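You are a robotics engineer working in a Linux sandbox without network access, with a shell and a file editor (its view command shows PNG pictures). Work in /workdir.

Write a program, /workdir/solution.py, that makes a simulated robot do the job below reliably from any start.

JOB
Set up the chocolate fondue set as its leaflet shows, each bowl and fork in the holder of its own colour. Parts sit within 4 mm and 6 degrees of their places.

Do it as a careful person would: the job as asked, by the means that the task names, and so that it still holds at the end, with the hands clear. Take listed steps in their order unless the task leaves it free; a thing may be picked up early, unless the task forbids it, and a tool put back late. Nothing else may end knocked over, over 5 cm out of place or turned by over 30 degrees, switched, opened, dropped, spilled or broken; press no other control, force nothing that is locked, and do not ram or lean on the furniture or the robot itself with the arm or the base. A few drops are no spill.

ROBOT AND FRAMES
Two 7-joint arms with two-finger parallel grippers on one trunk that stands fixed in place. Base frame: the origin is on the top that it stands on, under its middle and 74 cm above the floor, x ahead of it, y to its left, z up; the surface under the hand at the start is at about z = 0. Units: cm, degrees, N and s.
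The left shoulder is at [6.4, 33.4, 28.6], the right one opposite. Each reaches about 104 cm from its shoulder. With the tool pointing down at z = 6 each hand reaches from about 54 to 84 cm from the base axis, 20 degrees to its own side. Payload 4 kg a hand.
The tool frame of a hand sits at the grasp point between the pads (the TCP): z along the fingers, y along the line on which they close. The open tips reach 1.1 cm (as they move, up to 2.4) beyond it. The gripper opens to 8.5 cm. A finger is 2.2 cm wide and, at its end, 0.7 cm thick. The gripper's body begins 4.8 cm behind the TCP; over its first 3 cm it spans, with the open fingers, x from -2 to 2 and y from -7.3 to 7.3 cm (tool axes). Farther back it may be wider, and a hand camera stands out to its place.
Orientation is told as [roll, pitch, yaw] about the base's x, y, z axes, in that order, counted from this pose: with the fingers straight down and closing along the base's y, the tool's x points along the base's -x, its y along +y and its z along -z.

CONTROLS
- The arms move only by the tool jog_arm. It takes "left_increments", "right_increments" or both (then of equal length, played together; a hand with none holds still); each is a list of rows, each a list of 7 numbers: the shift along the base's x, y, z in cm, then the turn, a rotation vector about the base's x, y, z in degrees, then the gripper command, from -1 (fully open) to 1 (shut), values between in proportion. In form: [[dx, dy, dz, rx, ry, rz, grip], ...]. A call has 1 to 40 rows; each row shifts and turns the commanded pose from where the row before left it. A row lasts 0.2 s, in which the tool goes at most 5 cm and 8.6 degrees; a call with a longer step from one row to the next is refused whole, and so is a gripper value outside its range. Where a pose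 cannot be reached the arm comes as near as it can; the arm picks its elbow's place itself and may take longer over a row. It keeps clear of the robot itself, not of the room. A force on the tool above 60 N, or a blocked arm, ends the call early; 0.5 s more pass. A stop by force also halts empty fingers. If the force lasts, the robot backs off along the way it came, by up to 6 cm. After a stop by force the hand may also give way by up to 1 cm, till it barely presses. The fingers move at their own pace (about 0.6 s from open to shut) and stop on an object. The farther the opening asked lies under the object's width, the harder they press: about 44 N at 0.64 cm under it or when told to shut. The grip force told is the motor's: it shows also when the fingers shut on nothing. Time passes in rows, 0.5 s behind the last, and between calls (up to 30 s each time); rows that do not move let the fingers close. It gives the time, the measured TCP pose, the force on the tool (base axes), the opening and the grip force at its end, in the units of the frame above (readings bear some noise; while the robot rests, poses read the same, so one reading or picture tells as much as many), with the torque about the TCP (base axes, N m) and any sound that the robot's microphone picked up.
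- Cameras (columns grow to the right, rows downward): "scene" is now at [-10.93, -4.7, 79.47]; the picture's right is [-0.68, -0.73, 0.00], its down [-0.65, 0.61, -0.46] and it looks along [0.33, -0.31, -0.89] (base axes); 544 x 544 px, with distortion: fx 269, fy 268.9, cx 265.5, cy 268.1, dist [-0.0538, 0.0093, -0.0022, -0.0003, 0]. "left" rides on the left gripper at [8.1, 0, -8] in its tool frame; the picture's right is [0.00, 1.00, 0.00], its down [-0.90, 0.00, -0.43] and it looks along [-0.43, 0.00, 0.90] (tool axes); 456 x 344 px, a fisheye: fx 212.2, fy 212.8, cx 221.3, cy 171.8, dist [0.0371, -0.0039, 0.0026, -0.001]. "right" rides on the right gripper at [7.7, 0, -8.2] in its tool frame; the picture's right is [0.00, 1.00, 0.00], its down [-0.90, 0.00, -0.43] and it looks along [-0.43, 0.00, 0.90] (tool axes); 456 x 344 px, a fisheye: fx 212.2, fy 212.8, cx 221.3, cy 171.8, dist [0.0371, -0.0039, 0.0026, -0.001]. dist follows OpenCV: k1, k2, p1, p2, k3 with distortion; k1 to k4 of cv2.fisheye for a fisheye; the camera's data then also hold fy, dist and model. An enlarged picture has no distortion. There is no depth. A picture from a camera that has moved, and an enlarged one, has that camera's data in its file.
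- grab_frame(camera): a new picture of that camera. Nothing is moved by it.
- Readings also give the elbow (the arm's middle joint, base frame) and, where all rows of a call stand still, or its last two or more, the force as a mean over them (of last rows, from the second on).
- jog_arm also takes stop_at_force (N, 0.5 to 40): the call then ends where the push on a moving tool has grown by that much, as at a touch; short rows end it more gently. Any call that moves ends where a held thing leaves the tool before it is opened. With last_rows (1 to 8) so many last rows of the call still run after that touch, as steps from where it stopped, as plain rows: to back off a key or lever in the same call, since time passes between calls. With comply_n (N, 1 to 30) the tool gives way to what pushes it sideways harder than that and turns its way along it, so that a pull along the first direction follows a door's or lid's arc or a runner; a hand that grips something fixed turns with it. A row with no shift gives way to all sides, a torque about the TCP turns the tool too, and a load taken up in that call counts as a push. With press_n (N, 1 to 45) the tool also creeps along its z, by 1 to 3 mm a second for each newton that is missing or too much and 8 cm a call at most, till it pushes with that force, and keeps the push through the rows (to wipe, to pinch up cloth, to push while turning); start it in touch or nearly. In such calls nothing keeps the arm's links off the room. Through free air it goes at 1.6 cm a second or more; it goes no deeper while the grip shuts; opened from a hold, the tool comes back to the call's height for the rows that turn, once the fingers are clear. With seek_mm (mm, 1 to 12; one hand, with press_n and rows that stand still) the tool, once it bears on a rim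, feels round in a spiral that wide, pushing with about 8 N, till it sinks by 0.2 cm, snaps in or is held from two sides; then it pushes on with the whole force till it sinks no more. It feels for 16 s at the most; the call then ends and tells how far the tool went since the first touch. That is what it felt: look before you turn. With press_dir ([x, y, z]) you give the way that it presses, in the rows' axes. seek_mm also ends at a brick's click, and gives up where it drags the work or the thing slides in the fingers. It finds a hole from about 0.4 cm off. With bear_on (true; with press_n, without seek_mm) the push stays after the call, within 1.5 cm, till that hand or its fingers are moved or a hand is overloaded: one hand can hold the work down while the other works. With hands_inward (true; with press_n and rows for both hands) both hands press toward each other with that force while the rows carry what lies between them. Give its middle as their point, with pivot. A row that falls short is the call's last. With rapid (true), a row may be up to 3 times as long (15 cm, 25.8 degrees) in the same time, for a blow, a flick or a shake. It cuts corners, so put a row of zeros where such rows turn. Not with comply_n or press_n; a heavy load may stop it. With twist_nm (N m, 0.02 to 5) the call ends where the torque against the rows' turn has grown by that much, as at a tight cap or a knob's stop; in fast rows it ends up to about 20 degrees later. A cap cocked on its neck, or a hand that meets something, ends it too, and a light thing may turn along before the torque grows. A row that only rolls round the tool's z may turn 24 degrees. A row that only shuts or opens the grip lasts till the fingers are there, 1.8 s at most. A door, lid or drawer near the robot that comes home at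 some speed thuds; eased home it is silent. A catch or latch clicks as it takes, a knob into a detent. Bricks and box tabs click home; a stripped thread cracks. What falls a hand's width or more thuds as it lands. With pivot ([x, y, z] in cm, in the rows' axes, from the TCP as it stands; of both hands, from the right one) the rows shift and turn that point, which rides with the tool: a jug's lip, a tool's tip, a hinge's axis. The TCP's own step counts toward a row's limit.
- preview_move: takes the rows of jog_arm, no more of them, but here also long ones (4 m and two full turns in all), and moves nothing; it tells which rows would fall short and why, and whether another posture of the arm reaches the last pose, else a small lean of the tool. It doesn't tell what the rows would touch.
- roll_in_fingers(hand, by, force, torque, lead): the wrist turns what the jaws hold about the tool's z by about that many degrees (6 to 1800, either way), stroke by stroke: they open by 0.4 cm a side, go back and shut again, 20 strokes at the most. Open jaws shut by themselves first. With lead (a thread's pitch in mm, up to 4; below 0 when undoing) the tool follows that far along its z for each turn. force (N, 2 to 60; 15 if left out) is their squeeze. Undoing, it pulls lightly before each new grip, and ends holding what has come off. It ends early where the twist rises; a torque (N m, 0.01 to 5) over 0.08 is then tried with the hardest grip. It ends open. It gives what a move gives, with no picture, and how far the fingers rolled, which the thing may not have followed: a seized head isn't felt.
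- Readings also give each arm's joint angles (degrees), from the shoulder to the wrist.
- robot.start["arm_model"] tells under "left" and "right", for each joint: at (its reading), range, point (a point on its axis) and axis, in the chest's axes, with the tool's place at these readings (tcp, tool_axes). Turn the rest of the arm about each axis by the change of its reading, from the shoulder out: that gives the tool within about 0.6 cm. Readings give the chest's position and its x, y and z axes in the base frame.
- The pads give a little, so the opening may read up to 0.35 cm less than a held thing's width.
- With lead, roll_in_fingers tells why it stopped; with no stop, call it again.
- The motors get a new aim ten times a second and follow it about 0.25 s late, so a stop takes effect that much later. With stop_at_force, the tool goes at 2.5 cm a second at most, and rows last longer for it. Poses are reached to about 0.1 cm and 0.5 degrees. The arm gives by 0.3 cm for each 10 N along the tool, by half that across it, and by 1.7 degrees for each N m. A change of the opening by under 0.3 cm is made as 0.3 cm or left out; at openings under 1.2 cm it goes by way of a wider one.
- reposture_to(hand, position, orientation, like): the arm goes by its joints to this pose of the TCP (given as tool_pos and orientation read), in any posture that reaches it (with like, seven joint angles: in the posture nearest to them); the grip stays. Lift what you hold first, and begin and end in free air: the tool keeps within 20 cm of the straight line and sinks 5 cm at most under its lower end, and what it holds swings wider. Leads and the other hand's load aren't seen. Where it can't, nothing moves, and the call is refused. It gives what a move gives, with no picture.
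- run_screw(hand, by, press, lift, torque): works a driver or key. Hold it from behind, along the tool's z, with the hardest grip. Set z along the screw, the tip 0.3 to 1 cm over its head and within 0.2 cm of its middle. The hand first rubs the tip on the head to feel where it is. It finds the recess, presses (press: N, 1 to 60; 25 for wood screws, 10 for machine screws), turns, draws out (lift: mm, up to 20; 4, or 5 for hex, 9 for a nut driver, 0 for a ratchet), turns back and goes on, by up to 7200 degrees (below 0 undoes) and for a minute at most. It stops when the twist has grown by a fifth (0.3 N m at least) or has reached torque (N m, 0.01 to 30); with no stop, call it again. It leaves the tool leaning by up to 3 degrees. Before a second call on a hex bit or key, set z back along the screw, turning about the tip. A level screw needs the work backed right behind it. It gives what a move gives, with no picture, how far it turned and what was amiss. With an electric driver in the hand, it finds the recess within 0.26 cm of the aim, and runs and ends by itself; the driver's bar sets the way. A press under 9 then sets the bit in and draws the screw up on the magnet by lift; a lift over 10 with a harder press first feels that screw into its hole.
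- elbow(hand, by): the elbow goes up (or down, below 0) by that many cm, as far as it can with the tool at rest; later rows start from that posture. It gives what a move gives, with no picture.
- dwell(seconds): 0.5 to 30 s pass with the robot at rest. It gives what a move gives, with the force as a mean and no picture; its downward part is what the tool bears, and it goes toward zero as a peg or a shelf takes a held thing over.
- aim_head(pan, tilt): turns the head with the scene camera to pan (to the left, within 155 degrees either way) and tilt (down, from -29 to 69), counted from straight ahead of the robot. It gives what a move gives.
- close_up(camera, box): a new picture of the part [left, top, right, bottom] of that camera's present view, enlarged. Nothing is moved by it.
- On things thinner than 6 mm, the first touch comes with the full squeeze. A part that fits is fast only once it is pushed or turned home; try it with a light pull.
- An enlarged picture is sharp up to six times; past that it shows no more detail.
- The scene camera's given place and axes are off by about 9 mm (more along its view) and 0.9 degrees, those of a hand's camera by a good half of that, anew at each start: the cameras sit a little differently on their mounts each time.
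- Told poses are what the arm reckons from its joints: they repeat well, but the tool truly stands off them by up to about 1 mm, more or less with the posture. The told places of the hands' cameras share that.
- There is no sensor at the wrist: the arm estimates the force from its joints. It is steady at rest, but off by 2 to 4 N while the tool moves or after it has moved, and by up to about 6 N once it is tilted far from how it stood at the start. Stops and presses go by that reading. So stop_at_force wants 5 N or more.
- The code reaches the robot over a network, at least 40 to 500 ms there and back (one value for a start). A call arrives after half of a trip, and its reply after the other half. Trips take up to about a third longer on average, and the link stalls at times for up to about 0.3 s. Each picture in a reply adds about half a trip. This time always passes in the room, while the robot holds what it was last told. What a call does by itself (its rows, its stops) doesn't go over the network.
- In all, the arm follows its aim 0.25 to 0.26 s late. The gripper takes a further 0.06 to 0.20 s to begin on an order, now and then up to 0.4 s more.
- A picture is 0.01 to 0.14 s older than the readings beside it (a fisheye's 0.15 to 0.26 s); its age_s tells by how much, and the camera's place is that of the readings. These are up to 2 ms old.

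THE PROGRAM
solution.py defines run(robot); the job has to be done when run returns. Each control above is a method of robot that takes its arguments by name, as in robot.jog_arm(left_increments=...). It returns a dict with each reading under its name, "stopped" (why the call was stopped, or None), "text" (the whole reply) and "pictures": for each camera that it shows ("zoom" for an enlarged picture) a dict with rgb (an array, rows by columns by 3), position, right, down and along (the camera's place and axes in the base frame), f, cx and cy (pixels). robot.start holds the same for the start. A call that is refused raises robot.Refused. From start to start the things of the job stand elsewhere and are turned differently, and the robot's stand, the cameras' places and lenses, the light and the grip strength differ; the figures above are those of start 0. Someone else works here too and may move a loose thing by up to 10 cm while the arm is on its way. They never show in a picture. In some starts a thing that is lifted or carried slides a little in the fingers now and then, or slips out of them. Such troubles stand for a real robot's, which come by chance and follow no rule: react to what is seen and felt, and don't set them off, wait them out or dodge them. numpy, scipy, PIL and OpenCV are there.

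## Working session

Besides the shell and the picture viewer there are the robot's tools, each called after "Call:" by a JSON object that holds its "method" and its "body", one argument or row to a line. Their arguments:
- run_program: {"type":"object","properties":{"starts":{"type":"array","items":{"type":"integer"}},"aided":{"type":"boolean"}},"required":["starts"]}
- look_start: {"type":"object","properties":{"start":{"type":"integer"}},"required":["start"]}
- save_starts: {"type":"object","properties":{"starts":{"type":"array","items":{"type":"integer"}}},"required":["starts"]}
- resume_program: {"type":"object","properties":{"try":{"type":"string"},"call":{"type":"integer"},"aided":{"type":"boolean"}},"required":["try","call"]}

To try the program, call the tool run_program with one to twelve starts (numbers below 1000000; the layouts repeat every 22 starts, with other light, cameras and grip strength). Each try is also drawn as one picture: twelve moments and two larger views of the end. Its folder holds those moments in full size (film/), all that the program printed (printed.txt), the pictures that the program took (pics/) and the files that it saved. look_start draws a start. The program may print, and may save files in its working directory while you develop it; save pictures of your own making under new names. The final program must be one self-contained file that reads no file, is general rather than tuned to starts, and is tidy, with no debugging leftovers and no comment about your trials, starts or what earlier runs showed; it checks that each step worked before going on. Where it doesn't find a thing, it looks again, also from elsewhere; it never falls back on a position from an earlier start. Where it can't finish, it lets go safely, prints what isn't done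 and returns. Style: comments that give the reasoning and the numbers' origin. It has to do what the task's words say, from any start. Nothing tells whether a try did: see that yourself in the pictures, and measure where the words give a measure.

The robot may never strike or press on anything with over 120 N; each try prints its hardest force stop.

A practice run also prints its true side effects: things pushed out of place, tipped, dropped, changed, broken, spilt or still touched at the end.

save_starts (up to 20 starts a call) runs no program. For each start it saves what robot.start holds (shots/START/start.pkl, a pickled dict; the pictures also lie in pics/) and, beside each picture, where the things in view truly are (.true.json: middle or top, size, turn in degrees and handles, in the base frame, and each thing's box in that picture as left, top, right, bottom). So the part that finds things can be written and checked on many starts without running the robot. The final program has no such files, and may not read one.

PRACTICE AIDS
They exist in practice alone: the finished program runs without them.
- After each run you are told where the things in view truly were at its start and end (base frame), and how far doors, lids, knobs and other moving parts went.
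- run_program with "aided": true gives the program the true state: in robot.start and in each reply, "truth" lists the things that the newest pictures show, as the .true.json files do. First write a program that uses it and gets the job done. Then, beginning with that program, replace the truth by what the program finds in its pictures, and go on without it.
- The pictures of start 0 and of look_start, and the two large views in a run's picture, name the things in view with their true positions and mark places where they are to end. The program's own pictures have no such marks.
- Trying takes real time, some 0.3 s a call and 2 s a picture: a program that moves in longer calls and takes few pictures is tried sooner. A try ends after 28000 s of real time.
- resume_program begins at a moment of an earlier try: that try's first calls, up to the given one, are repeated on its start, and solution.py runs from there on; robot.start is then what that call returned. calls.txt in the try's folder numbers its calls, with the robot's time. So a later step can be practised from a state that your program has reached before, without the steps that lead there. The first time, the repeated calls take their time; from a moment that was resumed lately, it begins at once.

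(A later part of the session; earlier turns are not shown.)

View /tmp/a.png

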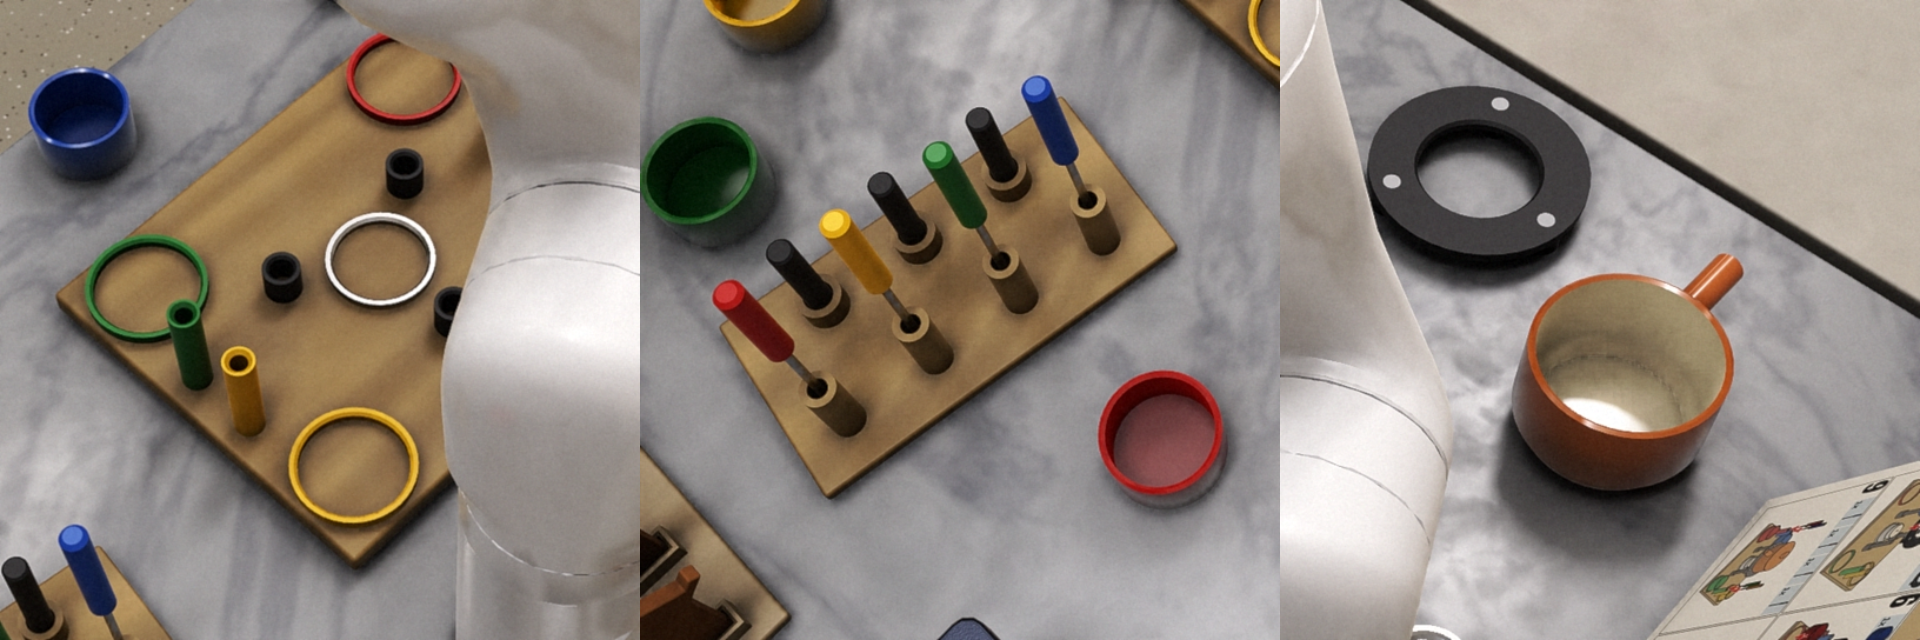

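View /tmp/b.png

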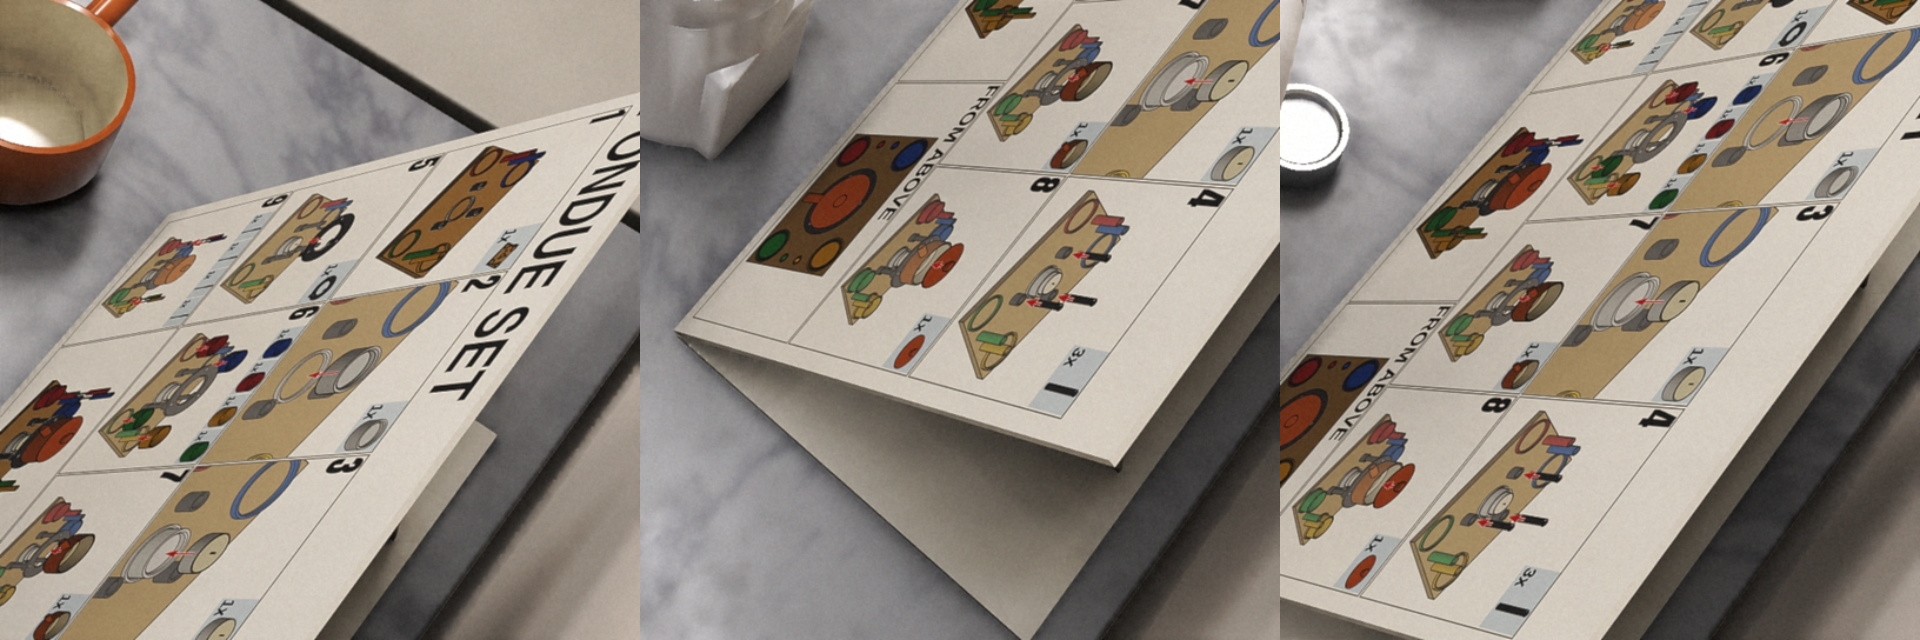

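```bash
mkdir -p /workdir/dev && cd /workdir && cat runs/003_start1/pics/008*.json; echo; cat > dev/kin.py <<'E'
import numpy as np
from scipy.spatial.transform import Rotation as Rot
R0=np.diag([-1.,1,-1])
def rpy2R(o): return Rot.from_euler('xyz',o,degrees=True).as_matrix()@R0
def R2rpy(R): return Rot.from_matrix(R@R0).as_euler('xyz',degrees=True)
def rodr(a,t):
    K=np.array([[0,-a[2],a[1]],[a[2],0,-a[0]],[-a[1],a[0],0]])
    return np.eye(3)+np.sin(t)*K+(1-np.cos(t))*K@K
class Arm:
    def __init__(s,start,hand):
        m=start['arm_model'][hand]
        C=np.array(start['chest axes']).T; c=np.array(start['chest position'])
        s.at=np.array(m['at']); s.lim=np.array(m['range'])
        s.pt=np.array(m['point'])@C.T+c
        s.ax=np.array(m['axis'])@C.T; s.ax/=np.linalg.norm(s.ax,axis=1)[:,None]
        s.tcp=C@np.array(m['tcp'])+c
        s.R=C@np.array(m['tool_axes']).T
    def fk(s,q):
        R=np.eye(3);t=np.zeros(3);P=[];A=[]
        for i in range(7):
            P.append(R@s.pt[i]+t);A.append(R@s.ax[i])
            Ri=rodr(s.ax[i],np.radians(q[i]-s.at[i]))
            t=R@(s.pt[i]-Ri@s.pt[i])+t;R=R@Ri
        return R@s.tcp+t,R@s.R,np.array(P),np.array(A)
    def ik(s,p,R,q,it=100,margin=2):
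        q=np.array(q,float)
        for k in range(it):
            pp,RR,P,A=s.fk(q)
            e=np.r_[p-pp,20*Rot.from_matrix(R@RR.T).as_rotvec()]
            if np.linalg.norm(e)<0.01:break
            J=np.r_[np.cross(A,pp-P).T,20*A.T]
            dq=np.degrees(J.T@np.linalg.solve(J@J.T+1.0*np.eye(6),e))
            dq*=min(1,10/np.abs(dq).max())
            q=np.clip(q+dq,s.lim[:,0]+margin,s.lim[:,1]-margin)
        return q,np.linalg.norm(e)
E
python3 -c "
import sys;sys.path.insert(0,'dev')
from kin import *
import pickle
np.set_printoptions(precision=2,suppress=True)
for s in (0,1,12):
  st=pickle.load(open(f'shots/{s}/start.pkl','rb'))
  for h in ('right','left'):
    a=Arm(st,h)
    p,R,P,A=a.fk(np.zeros(7));print(h,p,R.ravel());print(np.c_[P,A])
"

```

```text
{"position": [35.04, -45.88, 37.94], "right": [0.0016, 1.0, 0.0006], "down": [0.903, -0.0017, 0.4297], "along": [0.4297, -0.0001, -0.903], "f": 347.4, "cx": 285.5, "cy": 447.5, "age_s": 0.18}
right [  5.99 -32.88 133.06] [-1. -0. -0.  0. -1. -0. -0. -0.  1.]
[[  5.98 -33.01  15.76   0.     0.     1.  ]
 [  5.98 -33.55  28.59   0.     1.     0.  ]
 [  5.99 -34.19  49.63  -0.     0.    -1.  ]
 [  5.99 -33.55  70.67   0.     1.     0.  ]
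 [  5.99 -32.91  91.52   0.     0.    -1.  ]
 [  5.99 -32.89 102.11   0.     1.    -0.  ]
 [  5.99 -32.88 118.85   0.     0.    -1.  ]]
left [  6.    32.86 133.05] [-1. -0.  0.  0. -1.  0.  0.  0.  1.]
[[  6.    32.99  15.76   0.     0.    -1.  ]
 [  5.99  33.53  28.59   0.     1.     0.  ]
 [  6.    34.16  49.64   0.     0.     1.  ]
 [  6.    33.52  70.67   0.     1.     0.  ]
 [  6.    32.88  91.51   0.     0.     1.  ]
 [  6.    32.87 102.1    0.     1.     0.  ]
 [  6.    32.86 118.85   0.     0.     1.  ]]
right [  6.   -32.85 133.02] [-1. -0.  0.  0. -1.  0.  0.  0.  1.]
[[  5.99 -33.    15.73   0.     0.     1.  ]
 [  5.99 -33.54  28.56   0.     1.     0.  ]
 [  5.99 -34.18  49.6   -0.    -0.    -1.  ]
 [  5.99 -33.53  70.64   0.     1.    -0.  ]
 [  5.99 -32.89  91.47  -0.    -0.    -1.  ]
 [  5.99 -32.87 102.07   0.     1.    -0.  ]
 [  5.99 -32.85 118.82  -0.    -0.    -1.  ]]
left [  5.99  32.86 133.03] [-1. -0. -0.  0. -1. -0. -0. -0.  1.]
[[  6.01  33.    15.73   0.     0.    -1.  ]
 [  6.01  33.53  28.56   0.     1.     0.  ]
 [  6.    34.18  49.6   -0.    -0.     1.  ]
 [  6.    33.54  70.64   0.     1.     0.  ]
 [  6.    32.9   91.48  -0.    -0.     1.  ]
 [  6.    32.88 102.08   0.     1.     0.  ]
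 [  6.    32.86 118.82  -0.    -0.     1.  ]]
right [  5.99 -32.89 133.06] [-1. -0. -0.  0. -1. -0. -0. -0.  1.]
[[  6.   -33.02  15.77   0.     0.     1.  ]
 [  6.01 -33.56  28.6    0.     1.     0.  ]
 [  6.   -34.19  49.64   0.    -0.    -1.  ]
 [  6.   -33.56  70.68   0.     1.    -0.  ]
 [  6.01 -32.92  91.52   0.    -0.    -1.  ]
 [  6.   -32.91 102.11   0.     1.     0.  ]
 [  6.   -32.88 118.86   0.     0.    -1.  ]]
left [  6.01  32.86 133.06] [-1. -0. -0.  0. -1. -0. -0. -0.  1.]
[[  6.02  32.98  15.77   0.     0.    -1.  ]
 [  6.02  33.51  28.6    0.     1.     0.  ]
 [  6.01  34.16  49.64   0.     0.     1.  ]
 [  6.02  33.52  70.68   0.     1.     0.  ]
 [  6.01  32.88  91.52   0.     0.     1.  ]
 [  6.02  32.86 102.11   0.     1.    -0.  ]
 [  6.01  32.85 118.86  -0.    -0.     1.  ]]
```

```bash
cd /workdir && cat > dev/ex.py <<'E'
import numpy as np, time, pickle
from kin import *
class Ex:
    def __init__(s,robot):
        s.r=robot; s.last=robot.start; s.arm={h:Arm(robot.start,h) for h in ('left','right')} if 'arm_model' in robot.start else None
        s.grip={'left':-1,'right':-1}; s.out={}
    def pose(s,h):
        return np.array(s.last[h+'_tool_pos']),rpy2R(s.last[h+'_orientation'])
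    def call(s,name,**k):
        t=time.time()
        r=getattr(s.r,name)(**k)
        if 'right_tool_pos' in r: s.last=r
        print('>>',name,'real %.1f'%(time.time()-t),list(r.get('pictures',{})),r['stopped'])
        return r
    def move(s,h,p,R,step=4,rot=8,**k):
        p0,R0_=s.pose(h)
        d=np.array(p,float)-p0; w=Rot.from_matrix(R@R0_.T).as_rotvec(degrees=True)
        n=int(max(1,np.ceil(np.linalg.norm(d)/step),np.ceil(np.linalg.norm(w)/rot)))
        rows=[list(map(float,np.r_[d/n,w/n,s.grip[h]]))]*n
        while rows:
            r=s.call('jog_arm',**{h+'_increments':rows[:40]},**k); rows=rows[40:]
            if r['stopped']:break
        print('   at',r[h+'_tool_pos'],r[h+'_orientation'],r[h+'_joint angles'],r[h+'_wrist_force'],'err',np.round(np.array(r[h+'_tool_pos'])-p,2))
        return r
    def keep(s,n,r):
        s.out[n]=r; pickle.dump(s.out,open('out.pkl','wb')); return r
def RR(yaw,tilt=0,roll=0):
    "tool yaw, then pitch about own closing axis (positive: fingers lean to where the camera looks)"
    return (Rot.from_euler('z',yaw,degrees=True)*Rot.from_euler('y',-tilt,degrees=True)*Rot.from_euler('x',roll,degrees=True)).as_matrix()@R0
E
cat > solution.py <<'E'
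import sys; sys.path.insert(0,'/workdir/dev')
from ex import *
def run(robot):
    e=Ex(robot)
    r=e.move('right',[40,-52,36],RR(80)); print(r['text'])
    r=e.move('right',[36,-52,30],RR(170))
    e.keep('a',e.call('grab_frame',camera='right'))
    e.keep('a1',e.call('close_up',camera='right',box=[120,100,330,310]))
    e.keep('l',e.call('grab_frame',camera='left'))
    r=e.move('right',[22,-56,30],RR(180,35))
    e.keep('b',e.call('grab_frame',camera='right'))
    e.keep('s',e.call('grab_frame',camera='scene'))
    for i,b in enumerate([[130,40,230,140],[220,40,320,140],[130,120,230,220],[220,120,320,220]]):
        e.keep('b%d'%i,e.call('close_up',camera='right',box=b))
    print(e.call('preview_move',right_increments=[[-10,15,-20,0,0,0,-1],[0,10,0,0,0,0,-1]])['text'])
E
```

```text
(no output)
```

Call:
{"method": "run_program", "body": {
  "starts": [1],
  "aided": true
}}

```text
start 1: the program ran to its end; ended at 8 s after 13 calls; force stops 0; side effects: none; picture: runs/004_start1/film.png
truly, at the start (base frame, cm): fondue board middle [25.7, -42.1, 3.8], turned 89.0 degrees; burner cup middle [4.6, -44.0, 1.1], turned 25.0 degrees; tea light middle [41.3, -55.8, 0.8], turned -71.0 degrees; stand leg middle [23.4, -16.7, 4.6], turned 81.0 degrees; stand leg middle [24.2, -11.7, 4.6], turned 81.0 degrees; stand leg middle [25.0, -6.8, 4.6], turned 81.0 degrees; pot ring middle [22.5, -71.7, 0.9], turned 84.0 degrees; fondue pot middle [7.1, -65.3, 3.3], turned 0.0 degrees; fondue pot lid middle [38.6, -67.7, 1.8], turned -30.0 degrees; green dip bowl middle [33.6, -6.9, 1.6], turned 4.0 degrees; green fondue fork middle [19.2, -13.2, 8.5], turned 81.0 degrees; yellow dip bowl middle [39.8, -15.1, 1.6], turned -14.0 degrees; yellow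 fondue fork middle [19.9, -8.7, 8.5], turned 81.0 degrees; red dip bowl middle [8.8, -12.9, 1.6], turned -46.0 degrees; red fondue fork middle [20.6, -4.1, 8.5], turned 81.0 degrees; blue dip bowl middle [43.7, -37.7, 1.6], turned 32.0 degrees
truly, at the end (base frame, cm): fondue board middle [25.7, -42.1, 3.8], turned 89.0 degrees; burner cup middle [4.6, -44.0, 1.1], turned 25.0 degrees; tea light middle [41.3, -55.8, 0.8], turned -71.0 degrees; stand leg middle [23.4, -16.7, 4.6], turned 81.0 degrees; stand leg middle [24.2, -11.7, 4.6], turned 81.0 degrees; stand leg middle [25.0, -6.8, 4.6], turned 81.0 degrees; pot ring middle [22.5, -71.7, 0.9], turned 84.0 degrees; fondue pot middle [7.1, -65.3, 3.3], turned 0.0 degrees; fondue pot lid middle [38.6, -67.7, 1.8], turned -30.0 degrees; green dip bowl middle [33.6, -6.9, 1.6], turned 4.0 degrees; green fondue fork middle [19.2, -13.2, 8.5], turned 81.0 degrees; yellow dip bowl middle [39.8, -15.1, 1.6], turned -14.0 degrees; yellow fondue fork middle [19.9, -8.7, 8.5], turned 81.0 degrees; red dip bowl middle [8.8, -12.9, 1.6], turned -46.0 degrees; red fondue fork middle [20.6, -4.1, 8.5], turned 81.0 degrees; blue dip bowl middle [43.7, -37.7, 1.6], turned 32.0 degrees
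>> jog_arm real 2.4 [] None
   at [39.93, -51.91, 36.0] [-0.3, -0.2, 79.9] [7.4, 12.0, 46.9, 86.5, -9.0, 85.1, -60.5] [-0.3, 1.1, -0.1] err [-0.07  0.09  0.  ]
t: 2.8
left_tool_pos: [54.07, -5.37, 28.67]
left_orientation: [0.0, 0.0, 0.0]
left_wrist_force: [0.3, -0.1, 0.1]
left_moment: [0.08, 0.03, -0.03]
left_grip_width: 8.52
left_finger_force: 0.1
left_joint angles: [39.7, 45.6, 3.7, 41.3, -2.7, 93.1, 142.8]
left_elbow: [29.5, 14.21, 58.01]
right_tool_pos: [39.93, -51.91, 36.0]
right_orientation: [-0.3, -0.2, 79.9]
right_wrist_force: [-0.3, 1.1, -0.1]
right_moment: [-0.18, 0.02, -0.05]
right_grip_width: 8.52
right_finger_force: 0.0
right_joint angles: [7.4, 12.0, 46.9, 86.5, -9.0, 85.1, -60.5]
right_elbow: [15.19, -32.5, 69.61]
right joints allow a turn about the tool's z of: [160.0, -240.0]
chest position: [-0.0, 0.0, 28.56]
chest axes: [[1.0, 0.0, 0.0], [0.0, 1.0, 0.0], [0.0, 0.0, 1.0]]
head pan, tilt: [-48.2, 61.8]
>> jog_arm real 2.2 [] None
   at [36.0, -52.1, 29.95] [0.1, 0.3, 170.1] [-3.2, 7.6, 33.8, 100.9, -4.4, 72.5, 28.2] [-0.9, 1.2, 1.9] err [ 0.   -0.1  -0.05]
>> grab_frame real 2.4 ['right'] None
>> close_up real 1.2 ['zoom'] None
>> grab_frame real 1.2 ['left'] None
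>> jog_arm real 1.3 [] None
   at [22.02, -55.91, 30.09] [-0.1, -35.1, -179.7] [-6.3, 19.0, 37.5, 99.1, 12.6, 91.4, 42.6] [1.1, 1.7, 1.4] err [0.02 0.09 0.09]
>> grab_frame real 1.6 ['right'] None
>> grab_frame real 1.4 ['scene'] None
>> close_up real 1.2 ['zoom'] None
>> close_up real 1.0 ['zoom'] None
>> close_up real 0.9 ['zoom'] None
>> close_up real 0.9 ['zoom'] None
>> preview_move real 0.7 [] None
right hand would fall short: row 1, 2 (row 1: the arm would meet the robot's body; short by 0.8 cm and 0.0 degrees; no clear posture reaches the last pose from here; it does with the tool turned by [-25.0, 0.0, 17.0] degrees about the base axes)
```

```bash
cd /workdir && ls runs/004_start1/pics; cat > dev/mont.py <<'E'
import sys,cv2,numpy as np
# mont.py out cols size files...
out,cols,size=sys.argv[1],int(sys.argv[2]),int(sys.argv[3])
ims=[]
for f in sys.argv[4:]:
    im=cv2.imread(f); k=size/max(im.shape[:2]); im=cv2.resize(im,None,fx=k,fy=k,interpolation=cv2.INTER_CUBIC if k>1 else cv2.INTER_AREA)
    cv2.putText(im,f.split('/')[-1][:-4],(3,14),0,0.5,(255,0,255),1)
    ims.append(im)
H=max(i.shape[0] for i in ims)
ims=[cv2.copyMakeBorder(i,0,H-i.shape[0],0,size-i.shape[1],0) for i in ims]
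while len(ims)%cols: ims.append(np.zeros_like(ims[0]))
cv2.imwrite(out,np.vstack([np.hstack(ims[i:i+cols]) for i in range(0,len(ims),cols)]))
E
python3 dev/mont.py /tmp/a.png 3 600 $(ls runs/004_start1/pics/*.png | grep -v 000_)
```

```text
000_left.json
000_left.png
000_right.json
000_right.png
000_scene.json
000_scene.png
004_right.json
004_right.png
005_zoom.json
005_zoom.png
006_left.json
006_left.png
008_right.json
008_right.png
009_scene.json
009_scene.png
010_zoom.json
010_zoom.png
011_zoom.json
011_zoom.png
012_zoom.json
012_zoom.png
013_zoom.json
013_zoom.png
```

View /tmp/a.png

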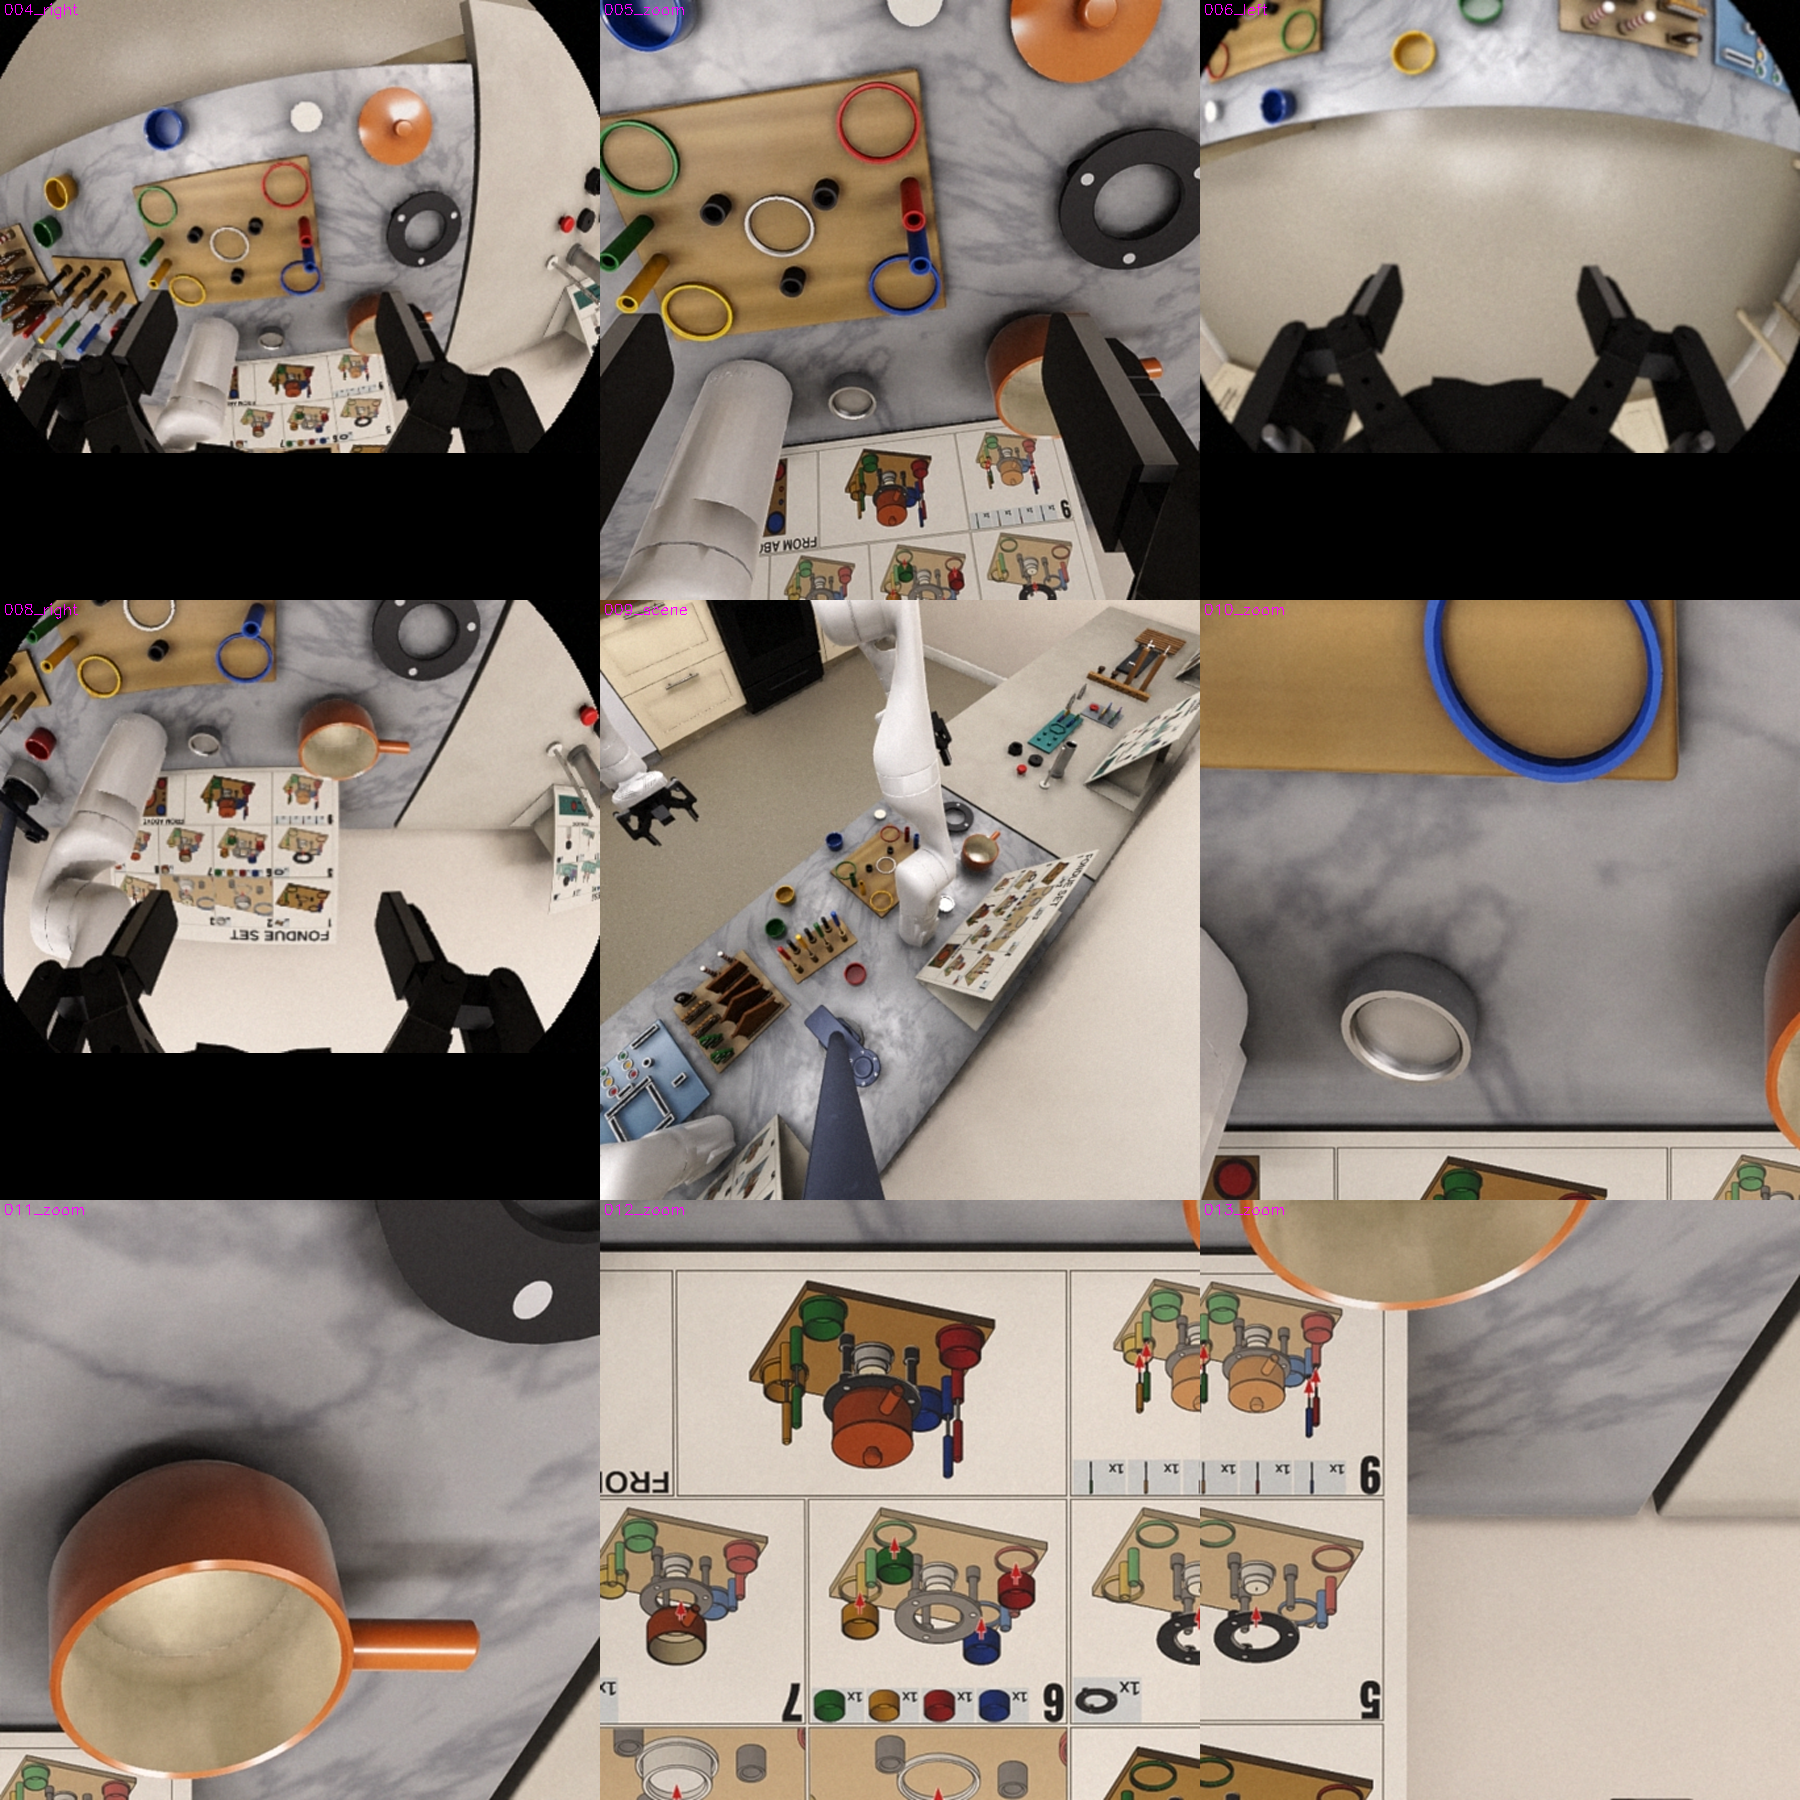

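```bash
cd /workdir && cat > dev/cam.py <<'E'
import numpy as np, json, cv2
class Cam:
    def __init__(s,p):
        s.p=np.array(p['position'],float); R=np.array([p['right'],p['down'],p['along']],float).T
        u,_,v=np.linalg.svd(R); s.R=u@v
        s.f=np.array([p['f'],p.get('fy',p['f'])]); s.c=np.array([p['cx'],p['cy']]); s.model=p.get('model'); s.k=np.array(p.get('dist',[0]*5),float)
        s.rgb=p.get('rgb')
    def proj(s,X):
        Y=(np.asarray(X,float)-s.p)@s.R
        if s.model=='fisheye':
            r=np.hypot(Y[...,0],Y[...,1])+1e-12; th=np.arctan2(r,Y[...,2]); t2=th*th; k=s.k
            d=th*(1+t2*(k[0]+t2*(k[1]+t2*(k[2]+t2*k[3]))))
            return Y[...,:2]*(d/r)[...,None]*s.f+s.c
        x=Y[...,0]/Y[...,2]; y=Y[...,1]/Y[...,2]
        if s.model=='radial':
            k=s.k; r2=x*x+y*y; g=1+r2*(k[0]+r2*(k[1]+r2*k[4]))
            x,y=x*g+2*k[2]*x*y+k[3]*(r2+2*x*x), y*g+k[2]*(r2+2*y*y)+2*k[3]*x*y
        return np.stack([x,y],-1)*s.f+s.c
    def ray(s,uv):
        n=(np.asarray(uv,float)-s.c)/s.f
        if s.model=='fisheye':
            d=np.linalg.norm(n,axis=-1)+1e-12; th=d.copy(); k=s.k
            for _ in range(10):
                t2=th*th; th=d/(1+t2*(k[0]+t2*(k[1]+t2*(k[2]+t2*k[3]))))
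            v=np.concatenate([n*(np.sin(th)/d)[...,None],np.cos(th)[...,None]],-1)
        else:
            if s.model=='radial':
                n=cv2.undistortPoints(n.reshape(-1,1,2),np.eye(3),s.k).reshape(n.shape)
            v=np.concatenate([n,np.ones(n.shape[:-1]+(1,))],-1); v/=np.linalg.norm(v,axis=-1,keepdims=True)
        return v@s.R.T
    def hit(s,uv,z):
        r=s.ray(uv); return s.p+r*((z-s.p[2])/r[...,2])[...,None]
def load(path):
    p=json.load(open(path[:-4]+'.json')); p['rgb']=cv2.imread(path)[...,::-1].copy(); return Cam(p)
E
cat >> dev/ex.py <<'E'
from cam import *
def look_R(eye_dir,up=(0,0,1)):
    "tool R so that the camera looks along eye_dir, with the camera above the gripper"
    a=np.array(eye_dir,float);a/=np.linalg.norm(a); dn=np.array(up,float); dn=dn-a*(dn@a); dn/=-np.linalg.norm(dn)
    C=np.array([np.cross(dn,a),dn,a]).T
    T=np.array([[0,1,0],[-0.9028,0,-0.43],[-0.43,0,0.9028]]).T
    return C@T.T
def zoom(e,h,frame,X,half,name):
    c=Cam(frame['pictures'][h]); p,R=e.pose(h) if h!='scene' else (None,None)
    uv=c.proj(np.array(X,float)); k=half/np.linalg.norm(c.p-X)*c.f[0]
    H,W=c.rgb.shape[:2]
    box=[int(max(0,uv[0]-k)),int(max(0,uv[1]-k)),int(min(W,uv[0]+k)),int(min(H,uv[1]+k))]
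    try:
        r=e.keep(name,e.call('close_up',camera=h,box=box)); print('   ',name,box,r['text']); return r
    except e.r.Refused as x: print('refused',name,box,x)
E
cat > solution.py <<'E'
import sys; sys.path.insert(0,'/workdir/dev')
from ex import *
def run(robot):
    e=Ex(robot)
    T={t['name']:np.array(t['centre']) for t in robot.start['truth']}
    print(robot.start['truth'][0])
    r=e.move('right',[40,-52,36],RR(80))
    r=e.move('right',[36,-52,30],RR(170))
    r=e.move('right',[8,-53,33],RR(165,30))
    f=e.keep('b',e.call('grab_frame',camera='right'))
    zoom(e,'right',f,[-12,-43,14],22,'all')
    for y in (-56,-44,-32):
        zoom(e,'right',f,[-8,y,7],8,'a%d'%y)
        zoom(e,'right',f,[-15,y,18],8,'b%d'%y)
    r=e.move('right',[36,-56,30],RR(170))
    r=e.move('right',[52,-60,20],RR(170,0))
    r=e.move('right',[52,-62,10],RR(175,45))
    f=e.keep('c',e.call('grab_frame',camera='right'))
    for n in ('pot ring','fondue pot lid','tea light','fondue pot','fondue board'):
        zoom(e,'right',f,T[n],{'tea light':3,'fondue board':15}.get(n,8),n)
    f=e.keep('d',e.call('grab_frame',camera='scene'))
    zoom(e,'scene',f,[56,-62,14],18,'hand')
    r=e.move('left',[54,-25,22],RR(-70,20))
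    f=e.keep('e',e.call('grab_frame',camera='left'))
E
```

```text
(no output)
```

Call:
{"method": "run_program", "body": {
  "starts": [1],
  "aided": true
}}

```text
start 1: the program ran to its end; ended at 19 s after 24 calls; force stops 0; side effects: none; picture: runs/005_start1/film.png
truly, at the start (base frame, cm): fondue board middle [25.7, -42.1, 3.8], turned 89.0 degrees; burner cup middle [4.6, -44.0, 1.1], turned 25.0 degrees; tea light middle [41.3, -55.8, 0.8], turned -71.0 degrees; stand leg middle [23.4, -16.7, 4.6], turned 81.0 degrees; stand leg middle [24.2, -11.7, 4.6], turned 81.0 degrees; stand leg middle [25.0, -6.8, 4.6], turned 81.0 degrees; pot ring middle [22.5, -71.7, 0.9], turned 84.0 degrees; fondue pot middle [7.1, -65.3, 3.3], turned 0.0 degrees; fondue pot lid middle [38.6, -67.7, 1.8], turned -30.0 degrees; green dip bowl middle [33.6, -6.9, 1.6], turned 4.0 degrees; green fondue fork middle [19.2, -13.2, 8.5], turned 81.0 degrees; yellow dip bowl middle [39.8, -15.1, 1.6], turned -14.0 degrees; yellow fondue fork middle [19.9, -8.7, 8.5], turned 81.0 degrees; red dip bowl middle [8.8, -12.9, 1.6], turned -46.0 degrees; red fondue fork middle [20.6, -4.1, 8.5], turned 81.0 degrees; blue dip bowl middle [43.7, -37.7, 1.6], turned 32.0 degrees
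truly, at the end (base frame, cm): fondue board middle [25.7, -42.1, 3.8], turned 89.0 degrees; burner cup middle [4.6, -44.0, 1.1], turned 25.0 degrees; tea light middle [41.3, -55.8, 0.8], turned -71.0 degrees; stand leg middle [23.4, -16.7, 4.6], turned 81.0 degrees; stand leg middle [24.2, -11.7, 4.6], turned 81.0 degrees; stand leg middle [25.0, -6.8, 4.6], turned 81.0 degrees; pot ring middle [22.5, -71.7, 0.9], turned 84.0 degrees; fondue pot middle [7.1, -65.3, 3.3], turned 0.0 degrees; fondue pot lid middle [38.6, -67.7, 1.8], turned -30.0 degrees; green dip bowl middle [33.6, -6.9, 1.6], turned 4.0 degrees; green fondue fork middle [19.2, -13.2, 8.5], turned 81.0 degrees; yellow dip bowl middle [39.8, -15.1, 1.6], turned -14.0 degrees; yellow fondue fork middle [19.9, -8.7, 8.5], turned 81.0 degrees; red dip bowl middle [8.8, -12.9, 1.6], turned -46.0 degrees; red fondue fork middle [20.6, -4.1, 8.5], turned 81.0 degrees; blue dip bowl middle [43.7, -37.7, 1.6], turned 32.0 degrees
6, 33.8, 100.9, -4.4, 72.5, 28.2] [-0.9, 1.2, 1.9] err [ 0.   -0.1  -0.05]
>> jog_arm real 2.6 [] None
   at [7.98, -52.89, 33.01] [-0.1, -30.3, 165.1] [-13.3, -1.6, 40.9, 111.5, 19.6, 93.9, 36.2] [0.2, 1.4, 0.0] err [-0.02  0.11  0.01]
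>> grab_frame real 1.5 ['right'] None
>> close_up real 1.0 ['zoom'] None
    all [79, 53, 315, 289] 1.49 times; it has an f, cx and cy of its own
>> close_up real 0.9 ['zoom'] None
    a-56 [217, 74, 303, 160] 4.67 times; it has an f, cx and cy of its own
>> close_up real 1.0 ['zoom'] None
    b-56 [227, 144, 316, 233] 4.67 times; it has an f, cx and cy of its own
>> close_up real 0.9 ['zoom'] None
    a-44 [156, 87, 239, 170] 5.08 times; it has an f, cx and cy of its own
>> close_up real 1.0 ['zoom'] None
    b-44 [164, 154, 249, 240] 5.07 times; it has an f, cx and cy of its own
>> close_up real 1.0 ['zoom'] None
    a-32 [107, 104, 181, 178] 5.13 times; it has an f, cx and cy of its own
>> close_up real 1.0 ['zoom'] None
    b-32 [113, 165, 189, 241] 5.11 times; it has an f, cx and cy of its own
>> jog_arm real 1.6 [] None
   at [36.04, -56.04, 30.0] [0.2, -0.3, 169.7] [-5.9, 11.8, 38.9, 96.9, -7.4, 74.2, 35.9] [-1.4, 0.1, 1.9] err [ 0.04 -0.04  0.  ]
>> jog_arm real 2.2 [] None
   at [51.97, -60.03, 19.88] [0.0, 0.3, 170.2] [-12.4, 37.3, 32.3, 78.6, -20.3, 69.6, 36.6] [-1.4, 0.6, 0.8] err [-0.03 -0.03 -0.12]
>> jog_arm real 2.3 [] None
   at [51.89, -61.64, 11.48] [0.2, -38.0, 174.3] [-22.3, 74.1, 16.5, 23.9, 0.1, 117.6, 26.4] [-0.6, 2.2, 2.4] err [-0.11  0.36  1.48]
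>> grab_frame real 1.6 ['right'] None
>> close_up real 1.1 ['zoom'] None
    pot ring [246, 165, 325, 244] 4.99 times; it has an f, cx and cy of its own
>> close_up real 1.3 ['zoom'] None
    fondue pot lid [216, 112, 341, 237] 3.20 times; it has an f, cx and cy of its own
>> close_up real 1.4 ['zoom'] None
    tea light [156, 137, 206, 186] 8.02 times; it has an f, cx and cy of its own
>> close_up real 1.1 ['zoom'] None
    fondue pot [221, 202, 281, 262] 6.78 times; it has an f, cx and cy of its own
>> close_up real 1.2 ['zoom'] None
    fondue board [62, 144, 208, 291] 2.22 times; it has an f, cx and cy of its own
>> grab_frame real 1.4 ['scene'] None
>> close_up real 1.2 ['zoom'] None
    hand [183, 89, 277, 183] 5.58 times; it has an f, cx and cy of its own
>> jog_arm real 3.5 [] None
   at [54.07, -24.2, 22.16] [-0.7, -19.1, -67.1] [30.9, 74.1, -100.2, 39.0, 88.3, 89.5, 175.6] [0.4, 1.3, -0.7] err [0.07 0.8  0.16]
>> grab_frame real 1.5 ['left'] None
```

```bash
cd /workdir && head -3 runs/005_start1/printed.txt; P=runs/005_start1/pics; ls $P/*.png | tr '\n' ' '; python3 - <<'E'
import cv2,glob
fs=sorted(glob.glob('runs/005_start1/pics/0*_zoom.png'))[:7]
for i,f in enumerate(fs): cv2.imwrite(f'/tmp/r{i}.png',cv2.imread(f)[::-1,::-1])
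E
python3 dev/mont.py /tmp/a.png 3 600 /tmp/r2.png /tmp/r4.png /tmp/r6.png /tmp/r1.png /tmp/r3.png /tmp/r5.png;  python3 dev/mont.py /tmp/b.png 3 500 $(ls $P/*.png | tail -9)
```

```text
{'name': 'fondue board', 'centre': [25.7, -42.1, 3.8], 'size': [26.0, 22.0, 7.6], 'yaw': 89.0, 'tilt': 0, 'foot_top_z': [0.0, 7.6]}
>> jog_arm real 2.5 [] None
   at [39.93, -51.91, 36.0] [-0.3, -0.2, 79.9] [7.4, 12.0, 46.9, 86.5, -9.0, 85.1, -60.5] [-0.3, 1.1, -0.1] err [-0.07  0.09  0.  ]
runs/005_start1/pics/000_left.png runs/005_start1/pics/000_right.png runs/005_start1/pics/000_scene.png runs/005_start1/pics/005_right.png runs/005_start1/pics/006_zoom.png runs/005_start1/pics/007_zoom.png runs/005_start1/pics/008_zoom.png runs/005_start1/pics/009_zoom.png runs/005_start1/pics/010_zoom.png runs/005_start1/pics/011_zoom.png runs/005_start1/pics/012_zoom.png runs/005_start1/pics/017_right.png runs/005_start1/pics/018_zoom.png runs/005_start1/pics/019_zoom.png runs/005_start1/pics/020_zoom.png runs/005_start1/pics/021_zoom.png runs/005_start1/pics/022_zoom.png runs/005_start1/pics/023_scene.png runs/005_start1/pics/024_zoom.png runs/005_start1/pics/026_left.png 
```

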